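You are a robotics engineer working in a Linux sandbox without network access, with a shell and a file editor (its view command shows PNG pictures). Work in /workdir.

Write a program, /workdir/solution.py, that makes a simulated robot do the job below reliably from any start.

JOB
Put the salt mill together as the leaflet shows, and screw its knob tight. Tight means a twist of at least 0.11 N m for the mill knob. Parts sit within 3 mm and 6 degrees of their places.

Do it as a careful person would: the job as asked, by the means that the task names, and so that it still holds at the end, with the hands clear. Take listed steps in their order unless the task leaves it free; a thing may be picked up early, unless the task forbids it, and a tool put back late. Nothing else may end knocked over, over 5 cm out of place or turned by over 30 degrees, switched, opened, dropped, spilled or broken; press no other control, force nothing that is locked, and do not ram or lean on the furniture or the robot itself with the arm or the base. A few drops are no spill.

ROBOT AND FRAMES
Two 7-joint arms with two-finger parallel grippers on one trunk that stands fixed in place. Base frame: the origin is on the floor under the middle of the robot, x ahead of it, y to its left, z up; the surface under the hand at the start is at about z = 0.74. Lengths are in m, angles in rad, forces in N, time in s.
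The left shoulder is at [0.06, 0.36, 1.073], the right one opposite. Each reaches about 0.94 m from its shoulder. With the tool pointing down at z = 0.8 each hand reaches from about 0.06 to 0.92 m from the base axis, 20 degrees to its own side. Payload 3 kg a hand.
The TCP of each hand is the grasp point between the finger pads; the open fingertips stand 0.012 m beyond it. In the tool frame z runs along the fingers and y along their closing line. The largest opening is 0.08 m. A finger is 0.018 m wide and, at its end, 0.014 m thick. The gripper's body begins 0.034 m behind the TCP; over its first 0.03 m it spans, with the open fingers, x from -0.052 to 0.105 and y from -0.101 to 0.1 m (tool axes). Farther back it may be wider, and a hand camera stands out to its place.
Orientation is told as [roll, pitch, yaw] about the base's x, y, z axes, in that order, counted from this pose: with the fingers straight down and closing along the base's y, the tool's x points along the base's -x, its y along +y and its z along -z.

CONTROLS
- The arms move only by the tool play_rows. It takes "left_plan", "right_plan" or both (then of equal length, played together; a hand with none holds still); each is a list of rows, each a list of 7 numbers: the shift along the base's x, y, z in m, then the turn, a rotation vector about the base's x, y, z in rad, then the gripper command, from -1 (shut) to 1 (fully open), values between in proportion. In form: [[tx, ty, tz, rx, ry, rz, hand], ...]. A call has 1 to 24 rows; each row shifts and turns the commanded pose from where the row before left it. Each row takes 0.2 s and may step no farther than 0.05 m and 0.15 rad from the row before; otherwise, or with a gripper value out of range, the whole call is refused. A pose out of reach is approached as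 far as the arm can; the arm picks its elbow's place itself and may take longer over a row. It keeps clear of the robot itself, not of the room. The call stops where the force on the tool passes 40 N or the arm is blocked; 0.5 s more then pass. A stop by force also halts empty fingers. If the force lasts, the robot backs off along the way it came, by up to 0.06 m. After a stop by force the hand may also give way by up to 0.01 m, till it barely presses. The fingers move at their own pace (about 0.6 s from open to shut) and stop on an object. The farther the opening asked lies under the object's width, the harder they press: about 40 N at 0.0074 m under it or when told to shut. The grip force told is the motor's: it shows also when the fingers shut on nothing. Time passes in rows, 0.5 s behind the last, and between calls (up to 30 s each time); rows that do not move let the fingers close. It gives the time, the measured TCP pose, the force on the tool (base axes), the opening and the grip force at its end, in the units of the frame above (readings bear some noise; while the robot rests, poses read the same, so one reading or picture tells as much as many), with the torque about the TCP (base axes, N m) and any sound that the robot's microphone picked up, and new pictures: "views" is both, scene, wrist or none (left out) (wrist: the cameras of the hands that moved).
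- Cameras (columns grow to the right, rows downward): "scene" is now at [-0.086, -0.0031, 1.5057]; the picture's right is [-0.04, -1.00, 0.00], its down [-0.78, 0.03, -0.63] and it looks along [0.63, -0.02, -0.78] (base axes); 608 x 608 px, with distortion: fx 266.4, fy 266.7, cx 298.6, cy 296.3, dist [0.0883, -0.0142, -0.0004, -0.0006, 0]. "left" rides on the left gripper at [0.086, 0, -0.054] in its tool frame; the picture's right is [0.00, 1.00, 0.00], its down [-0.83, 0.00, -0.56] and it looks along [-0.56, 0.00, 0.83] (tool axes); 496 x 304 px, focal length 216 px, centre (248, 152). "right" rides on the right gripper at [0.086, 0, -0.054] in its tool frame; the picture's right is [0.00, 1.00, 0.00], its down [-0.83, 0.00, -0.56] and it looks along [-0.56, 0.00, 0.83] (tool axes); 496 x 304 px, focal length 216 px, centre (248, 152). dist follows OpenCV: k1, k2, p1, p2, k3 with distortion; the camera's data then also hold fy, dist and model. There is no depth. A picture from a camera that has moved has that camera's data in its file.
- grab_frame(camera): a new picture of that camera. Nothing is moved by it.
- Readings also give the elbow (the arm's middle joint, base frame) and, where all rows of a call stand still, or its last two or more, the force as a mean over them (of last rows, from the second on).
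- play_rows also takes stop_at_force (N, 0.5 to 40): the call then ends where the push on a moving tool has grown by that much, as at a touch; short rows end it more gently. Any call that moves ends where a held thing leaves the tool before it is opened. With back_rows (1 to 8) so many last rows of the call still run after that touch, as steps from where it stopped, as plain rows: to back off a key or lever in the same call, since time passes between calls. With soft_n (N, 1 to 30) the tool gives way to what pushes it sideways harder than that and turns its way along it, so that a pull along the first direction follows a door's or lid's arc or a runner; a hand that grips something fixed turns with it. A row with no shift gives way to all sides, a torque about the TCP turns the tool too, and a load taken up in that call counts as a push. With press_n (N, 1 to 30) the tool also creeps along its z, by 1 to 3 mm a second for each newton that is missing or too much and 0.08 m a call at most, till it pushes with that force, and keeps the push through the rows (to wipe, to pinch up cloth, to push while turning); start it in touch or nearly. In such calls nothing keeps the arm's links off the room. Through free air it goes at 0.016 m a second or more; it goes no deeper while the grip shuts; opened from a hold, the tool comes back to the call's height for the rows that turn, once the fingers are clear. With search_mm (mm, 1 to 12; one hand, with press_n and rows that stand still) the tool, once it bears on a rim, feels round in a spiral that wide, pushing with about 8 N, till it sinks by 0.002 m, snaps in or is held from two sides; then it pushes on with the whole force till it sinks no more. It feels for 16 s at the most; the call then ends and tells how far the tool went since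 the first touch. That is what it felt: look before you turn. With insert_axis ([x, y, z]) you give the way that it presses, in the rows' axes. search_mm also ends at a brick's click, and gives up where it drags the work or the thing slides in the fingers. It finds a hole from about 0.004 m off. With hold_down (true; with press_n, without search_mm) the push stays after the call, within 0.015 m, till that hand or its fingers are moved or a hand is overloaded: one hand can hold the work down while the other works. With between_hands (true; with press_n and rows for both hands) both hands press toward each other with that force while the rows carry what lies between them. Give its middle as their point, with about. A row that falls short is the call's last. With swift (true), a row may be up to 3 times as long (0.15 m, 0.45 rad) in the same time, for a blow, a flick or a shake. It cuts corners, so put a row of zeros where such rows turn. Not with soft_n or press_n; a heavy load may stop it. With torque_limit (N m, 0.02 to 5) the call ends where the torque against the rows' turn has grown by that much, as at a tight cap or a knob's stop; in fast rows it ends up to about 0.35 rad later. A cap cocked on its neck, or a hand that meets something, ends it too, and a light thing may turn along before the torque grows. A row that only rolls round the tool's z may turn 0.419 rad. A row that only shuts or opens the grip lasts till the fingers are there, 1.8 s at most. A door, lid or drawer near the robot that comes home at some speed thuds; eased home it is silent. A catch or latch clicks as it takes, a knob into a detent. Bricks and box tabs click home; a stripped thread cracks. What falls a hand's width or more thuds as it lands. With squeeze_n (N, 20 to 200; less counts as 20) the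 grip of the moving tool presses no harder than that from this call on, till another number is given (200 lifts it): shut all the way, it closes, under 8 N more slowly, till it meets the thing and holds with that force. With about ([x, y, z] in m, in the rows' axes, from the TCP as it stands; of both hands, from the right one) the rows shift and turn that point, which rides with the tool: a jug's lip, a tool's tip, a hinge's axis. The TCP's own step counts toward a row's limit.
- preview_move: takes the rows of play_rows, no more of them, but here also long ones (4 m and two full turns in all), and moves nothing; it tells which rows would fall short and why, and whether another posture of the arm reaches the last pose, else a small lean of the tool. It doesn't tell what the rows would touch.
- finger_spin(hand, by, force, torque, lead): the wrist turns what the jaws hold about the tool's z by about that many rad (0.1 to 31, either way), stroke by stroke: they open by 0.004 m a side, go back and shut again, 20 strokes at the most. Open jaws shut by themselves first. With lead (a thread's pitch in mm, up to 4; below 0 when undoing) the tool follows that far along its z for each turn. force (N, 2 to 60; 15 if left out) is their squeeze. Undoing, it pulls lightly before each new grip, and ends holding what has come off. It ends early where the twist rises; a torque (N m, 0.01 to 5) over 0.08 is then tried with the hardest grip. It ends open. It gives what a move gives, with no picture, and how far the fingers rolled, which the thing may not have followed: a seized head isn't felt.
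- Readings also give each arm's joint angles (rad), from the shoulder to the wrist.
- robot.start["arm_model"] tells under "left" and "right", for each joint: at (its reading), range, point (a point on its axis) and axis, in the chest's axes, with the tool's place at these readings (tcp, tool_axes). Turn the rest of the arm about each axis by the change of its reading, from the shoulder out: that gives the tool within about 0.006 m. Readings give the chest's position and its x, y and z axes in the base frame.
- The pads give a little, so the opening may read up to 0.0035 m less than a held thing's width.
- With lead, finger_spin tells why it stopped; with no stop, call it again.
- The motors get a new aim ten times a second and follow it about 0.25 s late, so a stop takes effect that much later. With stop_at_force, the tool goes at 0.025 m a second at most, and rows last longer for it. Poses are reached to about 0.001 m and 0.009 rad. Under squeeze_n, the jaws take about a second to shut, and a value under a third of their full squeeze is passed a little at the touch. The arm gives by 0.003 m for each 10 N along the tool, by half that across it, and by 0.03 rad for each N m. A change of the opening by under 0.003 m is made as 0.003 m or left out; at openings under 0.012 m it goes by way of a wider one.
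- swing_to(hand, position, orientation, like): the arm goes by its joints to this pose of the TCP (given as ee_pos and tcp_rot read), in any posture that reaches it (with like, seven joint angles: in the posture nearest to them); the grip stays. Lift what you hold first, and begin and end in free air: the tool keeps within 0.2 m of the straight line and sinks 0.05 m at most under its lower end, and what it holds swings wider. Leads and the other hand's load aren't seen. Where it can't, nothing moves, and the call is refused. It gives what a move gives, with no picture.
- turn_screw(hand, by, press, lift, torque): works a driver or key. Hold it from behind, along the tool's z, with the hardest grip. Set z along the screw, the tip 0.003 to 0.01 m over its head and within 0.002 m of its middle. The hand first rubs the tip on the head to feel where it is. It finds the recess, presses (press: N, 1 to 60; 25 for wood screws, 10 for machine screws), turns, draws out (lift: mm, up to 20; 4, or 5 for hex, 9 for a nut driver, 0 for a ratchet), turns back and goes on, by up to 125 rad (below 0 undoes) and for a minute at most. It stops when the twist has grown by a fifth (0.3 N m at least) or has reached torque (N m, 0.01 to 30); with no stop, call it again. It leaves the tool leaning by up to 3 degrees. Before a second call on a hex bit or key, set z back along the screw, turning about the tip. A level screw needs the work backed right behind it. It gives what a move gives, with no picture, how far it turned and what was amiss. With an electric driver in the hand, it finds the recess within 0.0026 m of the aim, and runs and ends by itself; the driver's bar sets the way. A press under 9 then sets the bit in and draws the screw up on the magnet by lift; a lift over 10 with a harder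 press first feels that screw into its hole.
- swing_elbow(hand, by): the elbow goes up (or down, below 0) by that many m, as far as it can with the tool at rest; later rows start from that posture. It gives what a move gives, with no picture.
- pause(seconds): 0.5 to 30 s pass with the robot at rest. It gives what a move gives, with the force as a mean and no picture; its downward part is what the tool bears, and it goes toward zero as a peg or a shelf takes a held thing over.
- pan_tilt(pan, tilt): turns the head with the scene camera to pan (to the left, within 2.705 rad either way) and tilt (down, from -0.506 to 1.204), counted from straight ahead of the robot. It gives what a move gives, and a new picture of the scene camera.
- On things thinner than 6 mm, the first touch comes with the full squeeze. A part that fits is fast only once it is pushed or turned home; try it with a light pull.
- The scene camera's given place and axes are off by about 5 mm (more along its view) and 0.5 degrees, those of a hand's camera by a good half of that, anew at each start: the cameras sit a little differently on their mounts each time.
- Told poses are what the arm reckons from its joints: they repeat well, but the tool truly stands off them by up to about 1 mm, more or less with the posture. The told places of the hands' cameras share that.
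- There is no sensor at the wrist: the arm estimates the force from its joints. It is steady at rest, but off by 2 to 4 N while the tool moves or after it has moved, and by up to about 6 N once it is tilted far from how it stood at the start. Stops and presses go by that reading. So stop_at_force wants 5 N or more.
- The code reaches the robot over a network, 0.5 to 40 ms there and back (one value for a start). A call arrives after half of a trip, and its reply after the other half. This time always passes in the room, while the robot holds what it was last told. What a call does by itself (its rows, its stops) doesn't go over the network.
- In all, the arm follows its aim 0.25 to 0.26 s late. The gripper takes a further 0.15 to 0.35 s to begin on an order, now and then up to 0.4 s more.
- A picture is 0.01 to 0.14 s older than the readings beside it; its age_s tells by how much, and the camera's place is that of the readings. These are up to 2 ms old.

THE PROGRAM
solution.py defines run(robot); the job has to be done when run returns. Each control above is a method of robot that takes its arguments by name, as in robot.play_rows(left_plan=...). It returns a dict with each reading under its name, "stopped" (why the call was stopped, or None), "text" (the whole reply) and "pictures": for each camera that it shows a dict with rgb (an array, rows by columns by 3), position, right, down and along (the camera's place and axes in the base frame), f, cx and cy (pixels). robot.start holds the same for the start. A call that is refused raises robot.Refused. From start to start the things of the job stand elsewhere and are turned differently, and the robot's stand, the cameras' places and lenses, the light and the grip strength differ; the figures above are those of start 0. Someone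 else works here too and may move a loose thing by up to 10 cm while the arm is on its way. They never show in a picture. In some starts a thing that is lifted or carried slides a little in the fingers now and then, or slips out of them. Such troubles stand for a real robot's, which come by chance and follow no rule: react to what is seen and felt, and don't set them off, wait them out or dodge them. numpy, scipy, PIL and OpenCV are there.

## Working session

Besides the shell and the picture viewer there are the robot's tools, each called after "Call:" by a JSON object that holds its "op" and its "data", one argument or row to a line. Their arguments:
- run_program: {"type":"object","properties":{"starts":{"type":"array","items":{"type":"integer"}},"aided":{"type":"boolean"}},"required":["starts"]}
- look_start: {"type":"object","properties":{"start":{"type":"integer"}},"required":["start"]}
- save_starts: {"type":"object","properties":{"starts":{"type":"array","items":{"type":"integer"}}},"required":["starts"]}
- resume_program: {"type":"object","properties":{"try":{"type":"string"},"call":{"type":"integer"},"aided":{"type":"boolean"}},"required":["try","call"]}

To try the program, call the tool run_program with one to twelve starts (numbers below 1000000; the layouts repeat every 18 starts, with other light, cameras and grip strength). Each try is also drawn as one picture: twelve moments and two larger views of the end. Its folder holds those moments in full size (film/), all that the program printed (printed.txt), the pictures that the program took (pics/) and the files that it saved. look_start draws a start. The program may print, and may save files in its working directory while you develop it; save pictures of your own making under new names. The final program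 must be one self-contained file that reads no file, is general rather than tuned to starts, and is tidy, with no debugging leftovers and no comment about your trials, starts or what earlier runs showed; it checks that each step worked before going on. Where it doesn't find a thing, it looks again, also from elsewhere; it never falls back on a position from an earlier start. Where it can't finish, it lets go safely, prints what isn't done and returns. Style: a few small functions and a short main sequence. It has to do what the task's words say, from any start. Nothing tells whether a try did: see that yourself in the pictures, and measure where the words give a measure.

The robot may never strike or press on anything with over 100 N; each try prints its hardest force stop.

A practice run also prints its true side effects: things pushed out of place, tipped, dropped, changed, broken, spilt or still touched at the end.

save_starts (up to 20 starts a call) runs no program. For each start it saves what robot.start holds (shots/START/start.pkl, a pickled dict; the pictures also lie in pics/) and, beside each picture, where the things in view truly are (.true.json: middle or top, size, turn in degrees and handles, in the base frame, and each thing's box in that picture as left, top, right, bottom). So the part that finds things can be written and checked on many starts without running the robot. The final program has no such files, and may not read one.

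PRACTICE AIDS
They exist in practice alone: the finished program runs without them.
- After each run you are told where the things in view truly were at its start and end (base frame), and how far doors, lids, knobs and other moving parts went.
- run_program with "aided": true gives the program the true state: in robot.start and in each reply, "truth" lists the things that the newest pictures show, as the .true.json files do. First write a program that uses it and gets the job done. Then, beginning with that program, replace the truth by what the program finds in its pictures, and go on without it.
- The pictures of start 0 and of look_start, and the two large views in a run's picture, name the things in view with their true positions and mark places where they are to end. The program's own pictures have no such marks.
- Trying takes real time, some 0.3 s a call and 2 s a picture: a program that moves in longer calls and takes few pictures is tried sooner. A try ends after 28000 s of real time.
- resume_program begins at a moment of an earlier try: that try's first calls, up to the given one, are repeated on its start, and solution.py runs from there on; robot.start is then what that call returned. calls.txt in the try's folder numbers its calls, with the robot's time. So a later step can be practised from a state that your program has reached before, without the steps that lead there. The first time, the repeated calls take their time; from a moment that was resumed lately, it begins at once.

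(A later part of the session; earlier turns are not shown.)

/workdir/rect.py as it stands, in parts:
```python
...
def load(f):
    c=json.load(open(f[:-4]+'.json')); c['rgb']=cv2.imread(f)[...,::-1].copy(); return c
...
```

```bash
cd /workdir && cat src/a_head.py src/b_arm.py src/c_plan.py
```

```text
"""Assemble the salt mill on its shaft, in the leaflet's order, and screw its knob tight."""
import math
from collections import namedtuple

import cv2
import numpy as np
from scipy.optimize import least_squares, linear_sum_assignment
from scipy.spatial.transform import Rotation

TABLE = 0.74
TIP = TABLE + 0.163            # top of the shaft
UP = np.array([0.0, 0.0, 1.0])
LEAN = math.radians(45)        # leaning so, the hand passes the shaft and its camera looks down on it
TRAVEL = 1.06                  # height at which an empty hand clears everything

# radius and height of each part, height of the grasp over its underside, and where that ends up
Part = namedtuple("Part", "radius height grasp seat")
PARTS = {
    "foot": Part(0.037, 0.014, None, 0.0),
    "cone": Part(0.013, 0.019, 0.017, 0.014),
    "ring": Part(0.020, 0.020, 0.017, 0.014),
    "spring": Part(0.0062, 0.019, 0.017, 0.033),
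    "housing": Part(0.0285, 0.050, 0.042, 0.014),
    "barrel": Part(0.024, 0.060, 0.050, 0.056),
    "plate": Part(0.026, 0.015, 0.017, 0.110),
    "head": Part(0.026, 0.026, 0.017, 0.125),
    "knob": Part(0.012, 0.018, 0.014, 0.151),
}


class Trouble(Exception):
    """A step can't be finished."""


# ---------------------------------------------------------------- arms

# Place of the TCP, heading of the tool's x (not wrapped; pi at the start) and lean, camera side up.
Pose = namedtuple("Pose", "p heading lean")


def flat(angle):
    return np.array([math.cos(angle), math.sin(angle), 0.0])


def wrap(angle, period=2 * math.pi):
    return (angle + period / 2) % period - period / 2


def at(xy, z):
    return np.array([xy[0], xy[1], z])


def tool_axes(pose):
    x = math.cos(pose.lean) * flat(pose.heading) + math.sin(pose.lean) * UP
    z = math.sin(pose.lean) * flat(pose.heading) - math.cos(pose.lean) * UP
    return np.column_stack([x, np.cross(z, x), z])


def between(a, b, step, turn):
    """Poses from a (left out) to b, no farther apart than step and turn."""
    angle = math.hypot(b.heading - a.heading, b.lean - a.lean)
    n = max(1, math.ceil(max(np.linalg.norm(b.p - a.p) / step, angle / turn)))
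    return [Pose(*(u + (v - u) * k / n for u, v in zip(a, b))) for k in range(1, n + 1)]


class Chain:
    """The kinematics of one arm."""

    def __init__(self, model, chest):
        self.zero = np.array(model["at"])
        self.low, self.high = np.array(model["range"]).T
        self.axes = np.array(model["axis"])
        self.axes /= np.linalg.norm(self.axes, axis=1)[:, None]
        self.points = np.array(model["point"]) + chest
        self.tcp = np.array(model["tcp"]) + chest
        self.tool = Rotation.from_matrix(np.array(model["tool_axes"]).T).as_matrix()

    def forward(self, q):
        """The TCP, the tool's axes, and a point and the axis of each joint."""
        turns = Rotation.from_rotvec(self.axes * (q - self.zero)[:, None]).as_matrix()
        rot, shift, points, axes = np.eye(3), np.zeros(3), np.empty((7, 3)), np.empty((7, 3))
        for i in range(7):
            points[i], axes[i] = rot @ self.points[i] + shift, rot @ self.axes[i]
            rot = rot @ turns[i]
            shift = points[i] - rot @ self.points[i]
        return rot @ self.tcp + shift, rot @ self.tool, points, axes

    def inverse(self, pose, q):
        """Joint angles near q that reach the pose well within their ranges, or None."""
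        goal = tool_axes(pose)
        for _ in range(30):
            tcp, tool, points, axes = self.forward(q)
            error = np.r_[pose.p - tcp, 0.3 * Rotation.from_matrix(goal @ tool.T).as_rotvec()]
            jac = np.vstack([np.cross(axes, tcp - points).T, 0.3 * axes.T])
            inv = jac.T @ np.linalg.inv(jac @ jac.T + 1e-4 * np.eye(6))
            ease = -0.3 * ((2 * q - self.low - self.high) / (self.high - self.low)) ** 7
            ease[2] -= 0.2 * q[2]
            step = inv @ error + ease - inv @ (jac @ ease)
            q = np.clip(q + step * min(1.0, 0.3 / np.abs(step).max()), self.low, self.high)
            if np.linalg.norm(error) < 1e-3:
                return q if self.margin(q) > 0.2 else None
        return None

    def margin(self, q):
        """How far the nearest joint is from its end; a stretched elbow or wrist counts as one."""
        return min(np.minimum(q - self.low, self.high - q).min(), q[3] - 0.45, q[5] - 0.05)


class Arm:
    """One arm with its gripper and camera."""

    def __init__(self, robot, side):
        self.robot, self.side = robot, side
        self.sign = 1 if side == "left" else -1
        self.chain = Chain(robot.start["arm_model"][side], np.array(robot.start["chest position"]))
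        self.shoulder = self.chain.points[0]
        self.reply = robot.start
        self.heading, self.grip = math.pi, 1.0

    def read(self, name):
        return np.array(self.reply[f"{self.side}_{name}"])

    @property
    def axes(self):
        return Rotation.from_euler("xyz", self.read("tcp_rot")).as_matrix() @ np.diag([-1.0, 1.0, -1.0])

    @property
    def pose(self):
        x, y, z = self.axes.T
        heading = self.heading + wrap(math.atan2(y[0], -y[1]) - self.heading)
        return Pose(self.read("ee_pos"), heading, math.atan2(x[2], -z[2]))

    @property
    def width(self):
        return float(self.read("width"))

    def play(self, rows, **options):
        self.reply = self.robot.play_rows(**{f"{self.side}_plan": rows}, **options)
        return self.reply["stopped"]

    def move(self, *goals, step=0.04, turn=0.12, **options):
        """Go straight from pose to pose. Returns why the arm stopped short, or None."""
        poses = [self.pose]
        for goal in goals:
            poses += between(poses[-1], goal, step, turn)
        axes = [self.axes] + [tool_axes(pose) for pose in poses[1:]]
        rows = [[*(b.p - a.p).tolist(), *Rotation.from_matrix(v @ u.T).as_rotvec().tolist(), self.grip]
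                for a, b, u, v in zip(poses, poses[1:], axes, axes[1:])]
        for first in range(0, len(rows), 24):
            stopped = self.play(rows[first:first + 24], **options)
            self.heading = poses[min(first + 12, len(rows))].heading
            self.heading = self.pose.heading
            if stopped:
                return stopped
        return None

    def settle(self, goal, tolerance=0.0004):
        """Go to a nearby pose and trim away what is left of the error."""
        for _ in range(4):
            stopped = self.move(goal, step=0.015, turn=0.06)
            turned = Rotation.from_matrix(self.axes @ tool_axes(goal).T).magnitude()
            if stopped or (np.linalg.norm(self.pose.p - goal.p) < tolerance and turned < 0.006):
                break
        return stopped

    def jaws(self, width, **options):
        self.grip = min(1.0, max(-1.0, width / 0.04 - 1))
        self.play([[0.0] * 6 + [self.grip]], **options)

    def wait(self, seconds=0.5):
        self.reply = self.robot.pause(seconds=seconds)


# ---------------------------------------------------------------- clearance and planning

# The hand as balls (x, y, z, radius in mm, tool frame): body, side block, camera and wrist.
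HAND = 1e-3 * np.array(
    [(0, y, z, 24) for y in range(-80, 81, 20) for z in (-58, -80, -95)]
    + [(-42, y, z, 14) for y in (-8, 8) for z in (-56, -75)]
    + [(35, 0, -92, 7), (50, 0, -86, 7), (65, 0, -81, 7), (91, 0, -68, 19)]
    + [(0, 0, z, 47) for z in (-140, -175, -215, -255)] + [(-25, y, -140, 32) for y in (-60, 60)])
FINGER = 1e-3 * np.array([(0, 7, 2, 11), (0, 14, -15, 12), (0, 18, -30, 13)])
CARD_WIDTH, CARD_DEPTH, CARD_HEIGHT = 0.42, 0.19, 0.265


def balls(arm, pose, q, opening):
    """The hand, the fingers and the forearm as balls in the base frame; the fingers come first."""
    finger = FINGER + [0, opening / 2, 0, 0]
    hand = np.vstack([finger, finger * [1, -1, 1, 1], HAND])
    joints = arm.chain.forward(q)[2]
    forearm = np.linspace(joints[3], joints[4], 7)
    centres = np.vstack([hand[:, :3] @ tool_axes(pose).T + pose.p, forearm])
    return centres, np.r_[hand[:, 3], np.full(7, 0.065)]


class Bench:
    """Where things stand: the loose parts, the foot with what is on it, and the leaflet."""

    def __init__(self):
        self.places = {}
        self.card = None       # middle of the leaflet's lower edge, and the heading it leans in
        self.built = []

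    def posts(self, skip):
        """Upright cylinders (x, y, radius, top) that stand in for the parts."""
        posts = [(*xy, PARTS[name].radius, TABLE + PARTS[name].height)
                 for name, xy in self.places.items() if name not in skip]
        if "mill" not in skip:
            foot = self.places["foot"]
            posts.append((*foot, 0.003, TIP))
            posts += [(*foot, PARTS[name].radius, TABLE + PARTS[name].seat + PARTS[name].height)
                      for name in self.built]
        return np.array(posts).reshape(-1, 4)

    def gaps(self, centres, skip=()):
        """How far each point is from the nearest part or from the leaflet."""
        posts = self.posts(skip)
        out = np.linalg.norm(centres[:, None, :2] - posts[:, :2], axis=2) - posts[:, 2]
        over = centres[:, None, 2] - posts[:, 3]
        gaps = np.hypot(np.maximum(out, 0), np.maximum(over, 0)).min(axis=1, initial=1.0)
        rel = centres - at(self.card[:2], TABLE)
        back, side = rel @ flat(self.card[2]), rel @ flat(self.card[2] + math.pi / 2)
        front = (rel[:, 2] * CARD_DEPTH - back * CARD_HEIGHT) / math.hypot(CARD_DEPTH, CARD_HEIGHT)
        outside = np.maximum([front, np.abs(side) - CARD_WIDTH / 2, rel[:, 2] - CARD_HEIGHT], 0)
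        return np.minimum(gaps, np.maximum(np.hypot(*outside[:2]), outside[2]) - 0.008)

    def clearance(self, arm, pose, q, opening, skip=()):
        centres, radii = balls(arm, pose, q, opening)
        if (centres[:, 2] - radii)[6:].min() < TABLE + 0.004:
            return -1.0
        return (self.gaps(centres, skip) - radii).min()

    def follow(self, arm, poses, q, opening, skip=()):
        """Check a way through the poses: (least clearance, least joint margin, last angles) or None."""
        way = poses[:1]
        for goal in poses[1:]:
            way += between(way[-1], goal, 0.04, 0.25)
        gap = margin = 1.0
        for pose in way:
            q = arm.chain.inverse(pose, q)
            if q is None:
                return None
            gap = min(gap, self.clearance(arm, pose, q, opening, skip))
            margin = min(margin, arm.chain.margin(q))
        return gap, margin, q


def posture(arm, pose):
    """The joint angles that the arm takes when it goes to a pose from its usual posture."""
    bearing = math.atan2(*(pose.p - arm.shoulder)[1::-1])
    q = arm.chain.zero
    near = Pose(at(arm.shoulder + 0.58 * flat(bearing), 1.0), math.pi + bearing, 0.0)
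    for step in [near] + between(near, pose._replace(p=near.p), 1.0, 0.6) + [pose]:
        q = arm.chain.inverse(step, q)
        if q is None:
            return None
    return q


Stance = namedtuple("Stance", "heading q merit")


def stances(bench, arm, xy, heights, lean, opening, skip, headings=None):
    """The headings at which the hand can work over a place between two heights, the best first."""
    offset = np.asarray(xy) - arm.shoulder[:2]
    if np.linalg.norm(offset) > 0.94:
        return []
    if headings is None:
        headings = math.atan2(offset[1], offset[0]) + np.radians(np.arange(30, 331, 15))
    found = []
    for heading in headings:
        poses = [Pose(at(xy, z), heading, lean) for z in heights]
        q = posture(arm, poses[0])
        check = None if q is None else bench.follow(arm, poses, q, opening, skip)
        if check and check[0] > 0.004:
            found.append(Stance(heading, q, min(check[0], 0.025) / 0.025 + min(check[1], 0.7) / 0.7))
    return sorted(found, key=lambda stance: -stance.merit)
```

```bash
cd /workdir && cat src/x_aid.py src/x_main.py; cat mont.py rect.py
```

```text
NAMES={'mill foot':'foot','grinding cone':'cone','grinding ring':'ring','mill spring':'spring','mill housing':'housing','clear barrel':'barrel','barrel plate':'plate','mill head':'head','mill knob':'knob','salt mill leaflet':'card'}
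TRUTH={}
def note(o):
    for x in o.get('truth') or []: TRUTH[NAMES[x['name']]]=x
def snap(arm,tag=''):
    o=arm.robot.grab_frame(camera=arm.side); note(o)
    LOG.append(dict(tag=tag,side=arm.side,pic=o['pictures'][arm.side],truth=dict(TRUTH),tcp=arm.pose.p,axes=arm.axes,width=arm.width))
    return o['pictures'][arm.side]
LOG=[]
def dump():
    import pickle; pickle.dump(LOG,open('log.pkl','wb'))
def tr(n):
    x=TRUTH[n]; return f"{n} {x['centre']} yaw {x['yaw']} tilt {x['tilt']} z {x['foot_top_z']}"
def txy(n): return np.array(TRUTH[n]['centre'][:2])
def extra(o): return [l for l in o['text'].split('\n') if not l.startswith(('left','right','chest','head p'))]
def park(arm):
    here=arm.pose
    goal=Pose(np.array([0.33,0.62*arm.sign,1.1]),math.pi+0.7*arm.sign,0.0)
    if np.linalg.norm(here.p-goal.p)<0.02: return
    arm.move(here._replace(p=at(here.p,max(here.p[2],TRAVEL))),goal)
def travel(arm,goal):
    here=arm.pose
    arm.move(here._replace(p=at(here.p,TRAVEL)),goal._replace(p=at(goal.p,TRAVEL)),goal)
def setup(robot):
    note(robot.start)
    arms=[Arm(robot,'left'),Arm(robot,'right')]
    for a in arms: park(a)
    note(robot.grab_frame(camera='scene'))
    b=Bench(); b.places={n:txy(n) for n in PARTS if n in TRUTH}
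    if 'card' in TRUTH:
        L=TRUTH['card']; a=math.radians(L['yaw']+90); b.card=(*(txy('card')-0.0965*flat(a)[:2]),a)
    else: b.card=(max(p[0]+0.04 for p in b.places.values() if abs(p[1]+0.1)<0.22),-0.1,0)
    return arms,b
def aided_part(arms,b,n,dyaw=0.0,dx=0.0):
    P=PARTS[n]; lean=0 if n=='knob' else LEAN; op=min(0.08,2*P.radius+0.026); top=TIP+0.03+P.grasp
    low=max(0.815,TABLE+P.seat+P.grasp)
    best=None
    for a in arms:
        ps=stances(b,a,b.places[n],[top,TABLE+P.grasp],lean,op,(n,))
        qs=stances(b,a,b.places['foot'],[top,low],lean,op,(n,'mill','foot'))
        for p in ps:
            for q in qs:
                m=p.merit+q.merit-0.3*abs(p.heading-q.heading)
                if best is None or m>best[0]: best=(m,a,p,q)
    m,a,p,q=best
    for o in arms:
        if o is not a: park(o)
    a.jaws(op)
    travel(a,Pose(at(b.places[n],TABLE+P.height+0.05),p.heading,lean))
    snap(a,n+' hover')
    print(n,a.side,'head %.2f->%.2f'%(p.heading,q.heading),'q',np.round(a.read('joint angles'),2),'mine',np.round(b.follow(a,[Pose(at(b.places[n],top),p.heading,lean),a.pose],p.q,op)[2],2))
    a.settle(Pose(at(txy(n),TABLE+P.height+0.03),p.heading,lean))
    a.settle(Pose(at(txy(n),TABLE+P.grasp),p.heading,lean))
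    snap(a,n+' around'); print('  before',tr(n))
    a.jaws(0,squeeze_n=25); a.wait()
    snap(a,n+' held'); print('  held',a.width,a.pose.p,tr(n))
    del b.places[n]
    F=txy('foot'); h=q.heading
    if n=='cone': h=p.heading+math.radians(TRUTH['foot']['yaw']-TRUTH['cone']['yaw']+dyaw); h=q.heading+wrap(h-q.heading,math.pi/2)
    a.move(a.pose._replace(p=at(a.pose.p,top)),Pose(at(F-0.04*flat(h)[:2],top),h,lean))
    a.settle(Pose(at(F-(P.radius+0.012)*flat(h)[:2],TIP+0.008+P.grasp),h,lean)); snap(a,n+' back')
    off=txy(n)-a.pose.p[:2]
    if np.linalg.norm(off)<0.0012: off*=0
    F=txy('foot')-off+dx*flat(h)[:2]
    a.settle(Pose(at(F,TIP+0.004+P.grasp),h,lean)); snap(a,n+' over'); print('  over',off,tr(n),tr('foot'))
    st=a.move(Pose(at(F,low-0.002),h,lean),step=0.005,stop_at_force=6); a.wait()
    snap(a,n+' down'); print('  down',a.pose.p,a.read('ft_force'),st and st[:30],tr(n),extra(a.reply))
    if n=='knob': return a
    a.jaws(a.width+0.016); print('  ',extra(a.reply)); a.wait(); snap(a,n+' free')
    a.move(a.pose._replace(p=at(a.pose.p,TIP+0.03)))
    snap(a,n+' done'); print('  done',tr(n),tr('foot'))
    b.built.append(n)
    return a
def run(robot):
    a=Arm(robot,'right'); a.heading=3.0
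    l=Arm(robot,'left'); l.heading=3.8
    note(robot.grab_frame(camera='right')); note(robot.grab_frame(camera='scene'))
    a.jaws(0.04)
    F=txy('knob')
    a.settle(Pose(at(F,0.9065),3.6,0.0))
    b=Bench(); b.places={'foot':F}; L=TRUTH['card']; an=math.radians(L['yaw']+90); b.card=(*(txy('card')-0.0965*flat(an)[:2]),an)
    lean=math.radians(82)
    ss=stances(b,l,F,[0.9,0.795],lean,0.08,('mill','foot'))
    print([(round(s.heading,2),round(s.merit,2)) for s in ss])
    h=min(ss,key=lambda s:abs(s.heading-4.8)).heading
    l.jaws(0.08)
    back=at(F,0.795)-0.09*flat(h)
    l.move(Pose(at(back-0.08*flat(h),1.0),h,lean),Pose(back,h,lean))
    print(l.read('joint angles'),l.pose)
    l.settle(Pose(at(F,0.795)-0.002*flat(h),h,lean))
    l.jaws(0,squeeze_n=40); l.wait(); print('hold',l.width,l.read('ft_force'))
    l.play([[0,0,0,0,0,0,l.grip]]*10,press_n=15,insert_axis=[0,0,-1],hold_down=True); print(l.pose.p,l.read('ft_force'),extra(l.reply),l.reply['stopped'])
    def rep(t):
        ex=extra(a.reply)[1:]; st=a.reply['stopped']
        note(robot.grab_frame(camera='right'))
        print(t,'hand %.1f'%math.degrees(a.pose.heading),'tz',a.read('ft_torque')[2],'w',a.width,ex,st and st[:60],'knob',(-144-TRUTH['knob']['yaw']+180)%360-180,'foot',TRUTH['foot']['yaw'])
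    a.jaws(0,squeeze_n=200); a.wait(); rep('shut')
    for tq in (0.05,0.08,0.11,0.15,0.2,0.25,0.3,0.4):
        a.move(a.pose._replace(heading=3.6+0.7),turn=0.2); rep(' undone')
        for k in range(3):
            st=a.play([[0,0,0,0,0,-0.04,a.grip]]*24,torque_limit=tq)
            if st: break
        rep(tq); a.heading=3.0
import sys,cv2,numpy as np,glob
out=sys.argv[1]; cols=int(sys.argv[2]); sc=float(sys.argv[3]); fs=sys.argv[4:]
ims=[]
for f in fs:
    im=cv2.imread(f)
    if 'left' in f or 'right' in f: im=im[::-1,::-1]
    im=cv2.resize(im,None,fx=sc,fy=sc,interpolation=cv2.INTER_CUBIC)
    cv2.putText(im,f.split('/')[-1][:-4],(3,14),0,0.5,(0,255,255),1)
    ims.append(im)
H=max(i.shape[0] for i in ims);W=max(i.shape[1] for i in ims)
ims=[cv2.copyMakeBorder(i,0,H-i.shape[0],0,W-i.shape[1],0) for i in ims]
while len(ims)%cols: ims.append(np.zeros_like(ims[0]))
cv2.imwrite(out,np.vstack([np.hstack(ims[i:i+cols]) for i in range(0,len(ims),cols)]))
import cv2,json,numpy as np
def load(f):
    c=json.load(open(f[:-4]+'.json')); c['rgb']=cv2.imread(f)[...,::-1].copy(); return c
def proj(c,P):
    d=P-np.array(c['position']); z=d@np.array(c['along'])
    return np.stack([c['cx']+c['f']*(d@np.array(c['right']))/z, c['cy']+c['f']*(d@np.array(c['down']))/z],-1)
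def rect(c,o,u,v,ur,vr,s,gain=1.5,grid=10):
    """plane through o; u to the right, v upward; ranges in mm; s px per mm"""
    a=np.arange(ur[0],ur[1],1/s); b=np.arange(vr[1],vr[0],-1/s)
    P=np.array(o)+a[None,:,None]*1e-3*np.array(u)+b[:,None,None]*1e-3*np.array(v)
    m=proj(c,P).astype(np.float32)
    im=cv2.remap(c['rgb'],m[...,0],m[...,1],cv2.INTER_CUBIC)
    im=np.clip(255*(im/255.*gain)**0.8,0,255).astype(np.uint8)
    if grid:
      for t in range(-500,500,grid):
        if ur[0]<=t<ur[1]:
            x=int((t-ur[0])*s); im[::4,x]=(255,255,0); cv2.putText(im,str(t),(x+1,10),0,0.35,(255,0,0),1)
        if vr[0]<t<=vr[1]:
            y=int((vr[1]-t)*s); im[y,::4]=(255,255,0); cv2.putText(im,str(t),(0,y+10),0,0.35,(255,0,0),1)
    return im
def save(name,ims,cols):
    H=max(i.shape[0] for i in ims);W=max(i.shape[1] for i in ims)
    ims=[cv2.copyMakeBorder(i,0,H-i.shape[0]+2,0,W-i.shape[1]+2,0) for i in ims]
    while len(ims)%cols: ims.append(np.zeros_like(ims[0]))
    cv2.imwrite(name,np.vstack([np.hstack(ims[i:i+cols]) for i in range(0,len(ims),cols)])[...,::-1])
```

```bash
cd /workdir && python -c "
import pickle
L=pickle.load(open('runs/007_start10/log.pkl','rb'))
for i,l in enumerate(L): print(i,l['tag'],l['side'],l['tcp'].round(4),l['width'], list(l['pic'].keys()) if i==0 else '')
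"; ls runs/007_start10 runs/007_start10/pics | head -40; cat shots/10/*.true.json 2>/dev/null | head -80; ls shots/10 shots/10/*
```

```text
0 cone hover left [ 0.534  -0.0236  0.8093] 0.052 ['position', 'right', 'down', 'along', 'f', 'cx', 'cy', 'age_s', 'rgb']
1 cone around left [ 0.5351 -0.0237  0.7571] 0.052 
2 cone held left [ 0.5351 -0.0243  0.7573] 0.0252 
3 cone back left [6.151e-01 4.000e-04 9.378e-01] 0.0252 
4 cone over left [0.6152 0.0291 0.9239] 0.0252 
5 cone down left [0.6152 0.0289 0.8132] 0.0252 
6 cone free left [0.6152 0.0288 0.8132] 0.0412 
7 cone done left [0.6152 0.0288 0.9329] 0.0412 
8 ring hover left [0.6122 0.0305 1.0019] 0.0662 
9 ring around left [ 0.6286 -0.1256  0.7573] 0.0662 
10 ring held left [ 0.6285 -0.1256  0.7573] 0.0394 
11 ring back left [0.5871 0.0135 0.9276] 0.0394 
12 ring over left [0.6157 0.0292 0.9246] 0.0394 
13 ring down left [0.6153 0.0291 0.8116] 0.0394 
14 ring free left [0.6153 0.0291 0.8116] 0.0553 
15 ring done left [0.6147 0.0293 0.9326] 0.0553 
16 spring hover left [0.6268 0.1913 0.8091] 0.0385 
17 spring around left [0.6281 0.1915 0.7578] 0.0385 
18 spring held left [0.6277 0.1916 0.7577] 0.0118 
19 spring back left [0.6277 0.0418 0.9285] 0.0118 
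20 spring over left [0.6146 0.0287 0.9238] 0.0118 
21 spring down left [0.6147 0.0284 0.8131] 0.0118 
22 spring free left [0.6146 0.0284 0.8131] 0.0278 
23 spring done left [0.6147 0.0285 0.933 ] 0.0278 
24 housing hover right [ 0.7352 -0.1858  0.8403] 0.08 
25 housing around right [ 0.7352 -0.185   0.7821] 0.08 
26 housing held right [ 0.7351 -0.1851  0.782 ] 0.0566 
27 housing back right [0.6012 0.0668 0.9527] 0.0566 
28 housing over right [0.6147 0.0289 0.9493] 0.0566 
29 housing down right [0.6148 0.0286 0.8118] 0.0566 
30 housing free right [0.6148 0.0287 0.8118] 0.0726 
31 housing done right [0.6143 0.0287 0.9329] 0.0726 
32 barrel hover left [0.7342 0.0265 0.8508] 0.074 
33 barrel around left [0.734  0.0259 0.7901] 0.074 
34 barrel held left [0.7339 0.026  0.79  ] 0.047 
35 barrel back left [0.6248 0.0633 0.9609] 0.047 
36 barrel over left [0.615  0.0281 0.9563] 0.047 
37 barrel down left [0.6147 0.0283 0.8469] 0.047 
38 barrel free left [0.6147 0.0283 0.8469] 0.0631 
39 barrel done left [0.6149 0.028  0.9332] 0.0631 
40 plate hover right [ 0.6217 -0.3722  0.8062] 0.0776 
41 plate around right [ 0.621  -0.3734  0.7566] 0.0776 
42 plate held right [ 0.621  -0.3734  0.7565] 0.0522 
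43 plate back right [ 0.6286 -0.0063  0.9278] 0.0522 
44 plate over right [0.6143 0.0286 0.9241] 0.0522 
45 plate down right [0.6154 0.0293 0.867 ] 0.0522 
46 plate free right [0.6155 0.0292 0.8671] 0.0682 
47 plate done right [0.6163 0.0291 0.9307] 0.0682 
48 head hover left [0.7557 0.2516 0.816 ] 0.0781 
49 head around left [0.7558 0.2514 0.7565] 0.0781 
50 head held left [0.7558 0.2514 0.7565] 0.0565 
51 head back left [0.6156 0.0676 0.9287] 0.0565 
52 head over left [0.6144 0.0286 0.9243] 0.0565 
53 head down left [0.6153 0.0288 0.8825] 0.0565 
54 head free left [0.6153 0.0288 0.8825] 0.0725 
55 head done left [0.6152 0.0289 0.9324] 0.0725 
56 knob hover right [ 0.5728 -0.2781  0.808 ] 0.0502 
57 knob around right [ 0.5747 -0.2782  0.7539] 0.0502 
58 knob held right [ 0.5748 -0.2783  0.7539] 0.025 
59 knob back right [0.5933 0.0394 0.9252] 0.025 
60 knob over right [0.6151 0.0287 0.9212] 0.025 
61 knob down right [0.6158 0.029  0.9116] 0.0248 
62 spun right [0.6147 0.0302 0.9116] 0.0386 
63 spun right [0.6141 0.0299 0.9111] 0.0377 
64 spun right [0.6131 0.0312 0.9111] 0.0377 
runs/007_start10:
calls.txt
film
film.png
log.pkl
pics
printed.txt
solution.py

runs/007_start10/pics:
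000_left.json
000_left.png
000_right.json
000_right.png
000_scene.json
000_scene.png
004_scene.json
004_scene.png
009_left.json
009_left.png
017_left.json
017_left.png
020_left.json
020_left.png
027_left.json
027_left.png
029_left.json
029_left.png
033_left.json
033_left.png
036_left.json
036_left.png
038_left.json
038_left.png
043_left.json
043_left.png
055_left.json
055_left.png
058_left.json
058_left.png
shots/10/start.pkl

shots/10:
pics
start.pkl

shots/10/pics:
000_left.json
000_left.png
000_left.true.json
000_right.json
000_right.png
000_right.true.json
000_scene.json
000_scene.png
000_scene.true.json
```

View /workdir/start0/pics/000_scene.png

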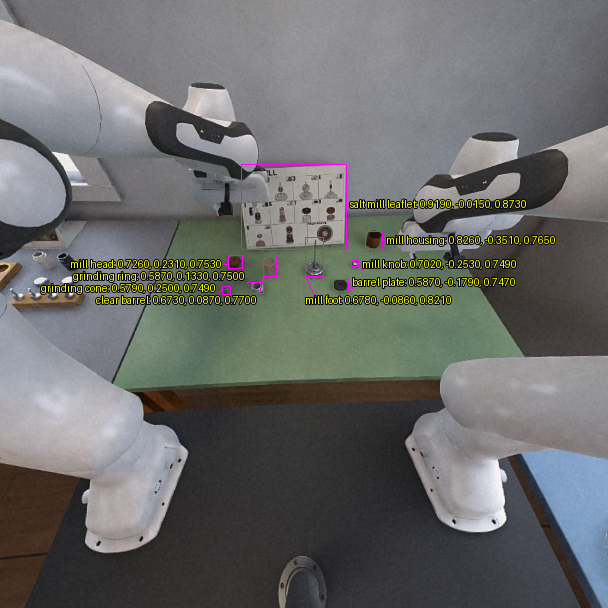

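```bash
cd /workdir && cat > vlog.py <<'E'
import pickle,sys,cv2,numpy as np
L=pickle.load(open(sys.argv[1],'rb')); out=sys.argv[2]; cols=int(sys.argv[3]); sc=float(sys.argv[4]); idx=[int(a) for a in sys.argv[5:]]
ims=[]
for i in idx:
    l=L[i]; im=np.ascontiguousarray(l['pic']['rgb'][::-1,::-1,::-1]) if l['side']!='scene' else np.ascontiguousarray(l['pic']['rgb'][...,::-1])
    im=cv2.resize(im,None,fx=sc,fy=sc,interpolation=cv2.INTER_CUBIC)
    cv2.putText(im,f"{i} {l['tag']}",(3,14),0,0.5,(0,255,255),1); ims.append(im)
H=max(i.shape[0] for i in ims);W=max(i.shape[1] for i in ims)
ims=[cv2.copyMakeBorder(i,0,H-i.shape[0],0,W-i.shape[1],0) for i in ims]
while len(ims)%cols: ims.append(np.zeros_like(ims[0]))
cv2.imwrite(out,np.vstack([np.hstack(ims[i:i+cols]) for i in range(0,len(ims),cols)]))
E
python vlog.py runs/007_start10/log.pkl v/a.png 3 1 0 1 2 3 4 5 7 8 9 10 11 12
```

```text
(no output)
```

View /workdir/v/a.png

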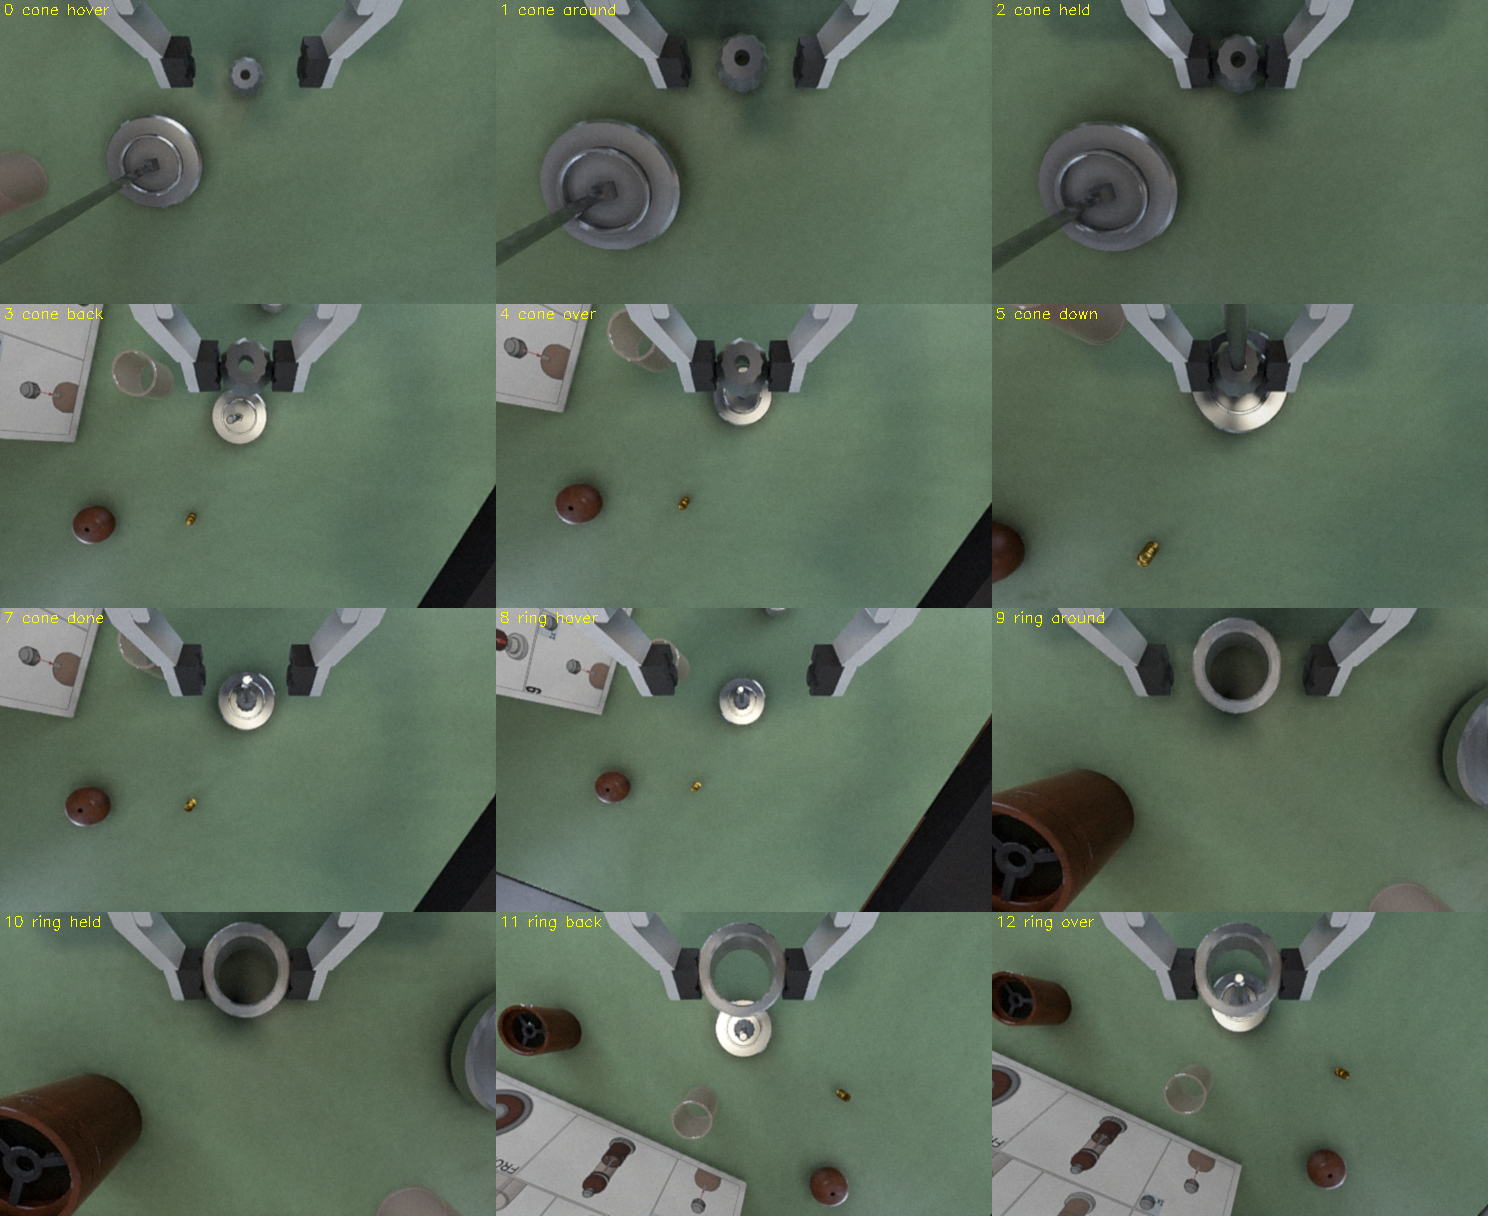

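```bash
cd /workdir && python vlog.py runs/007_start10/log.pkl v/a.png 3 1 15 16 17 18 19 20 23 24 25 26 27 28; python vlog.py runs/007_start10/log.pkl v/b.png 3 1 31 32 33 34 35 36 39 40 41 42 43 44;  python vlog.py runs/007_start10/log.pkl v/c.png 3 1 47 48 49 50 51 52 55 56 57 58 59 60
```

```text
(no output)
```

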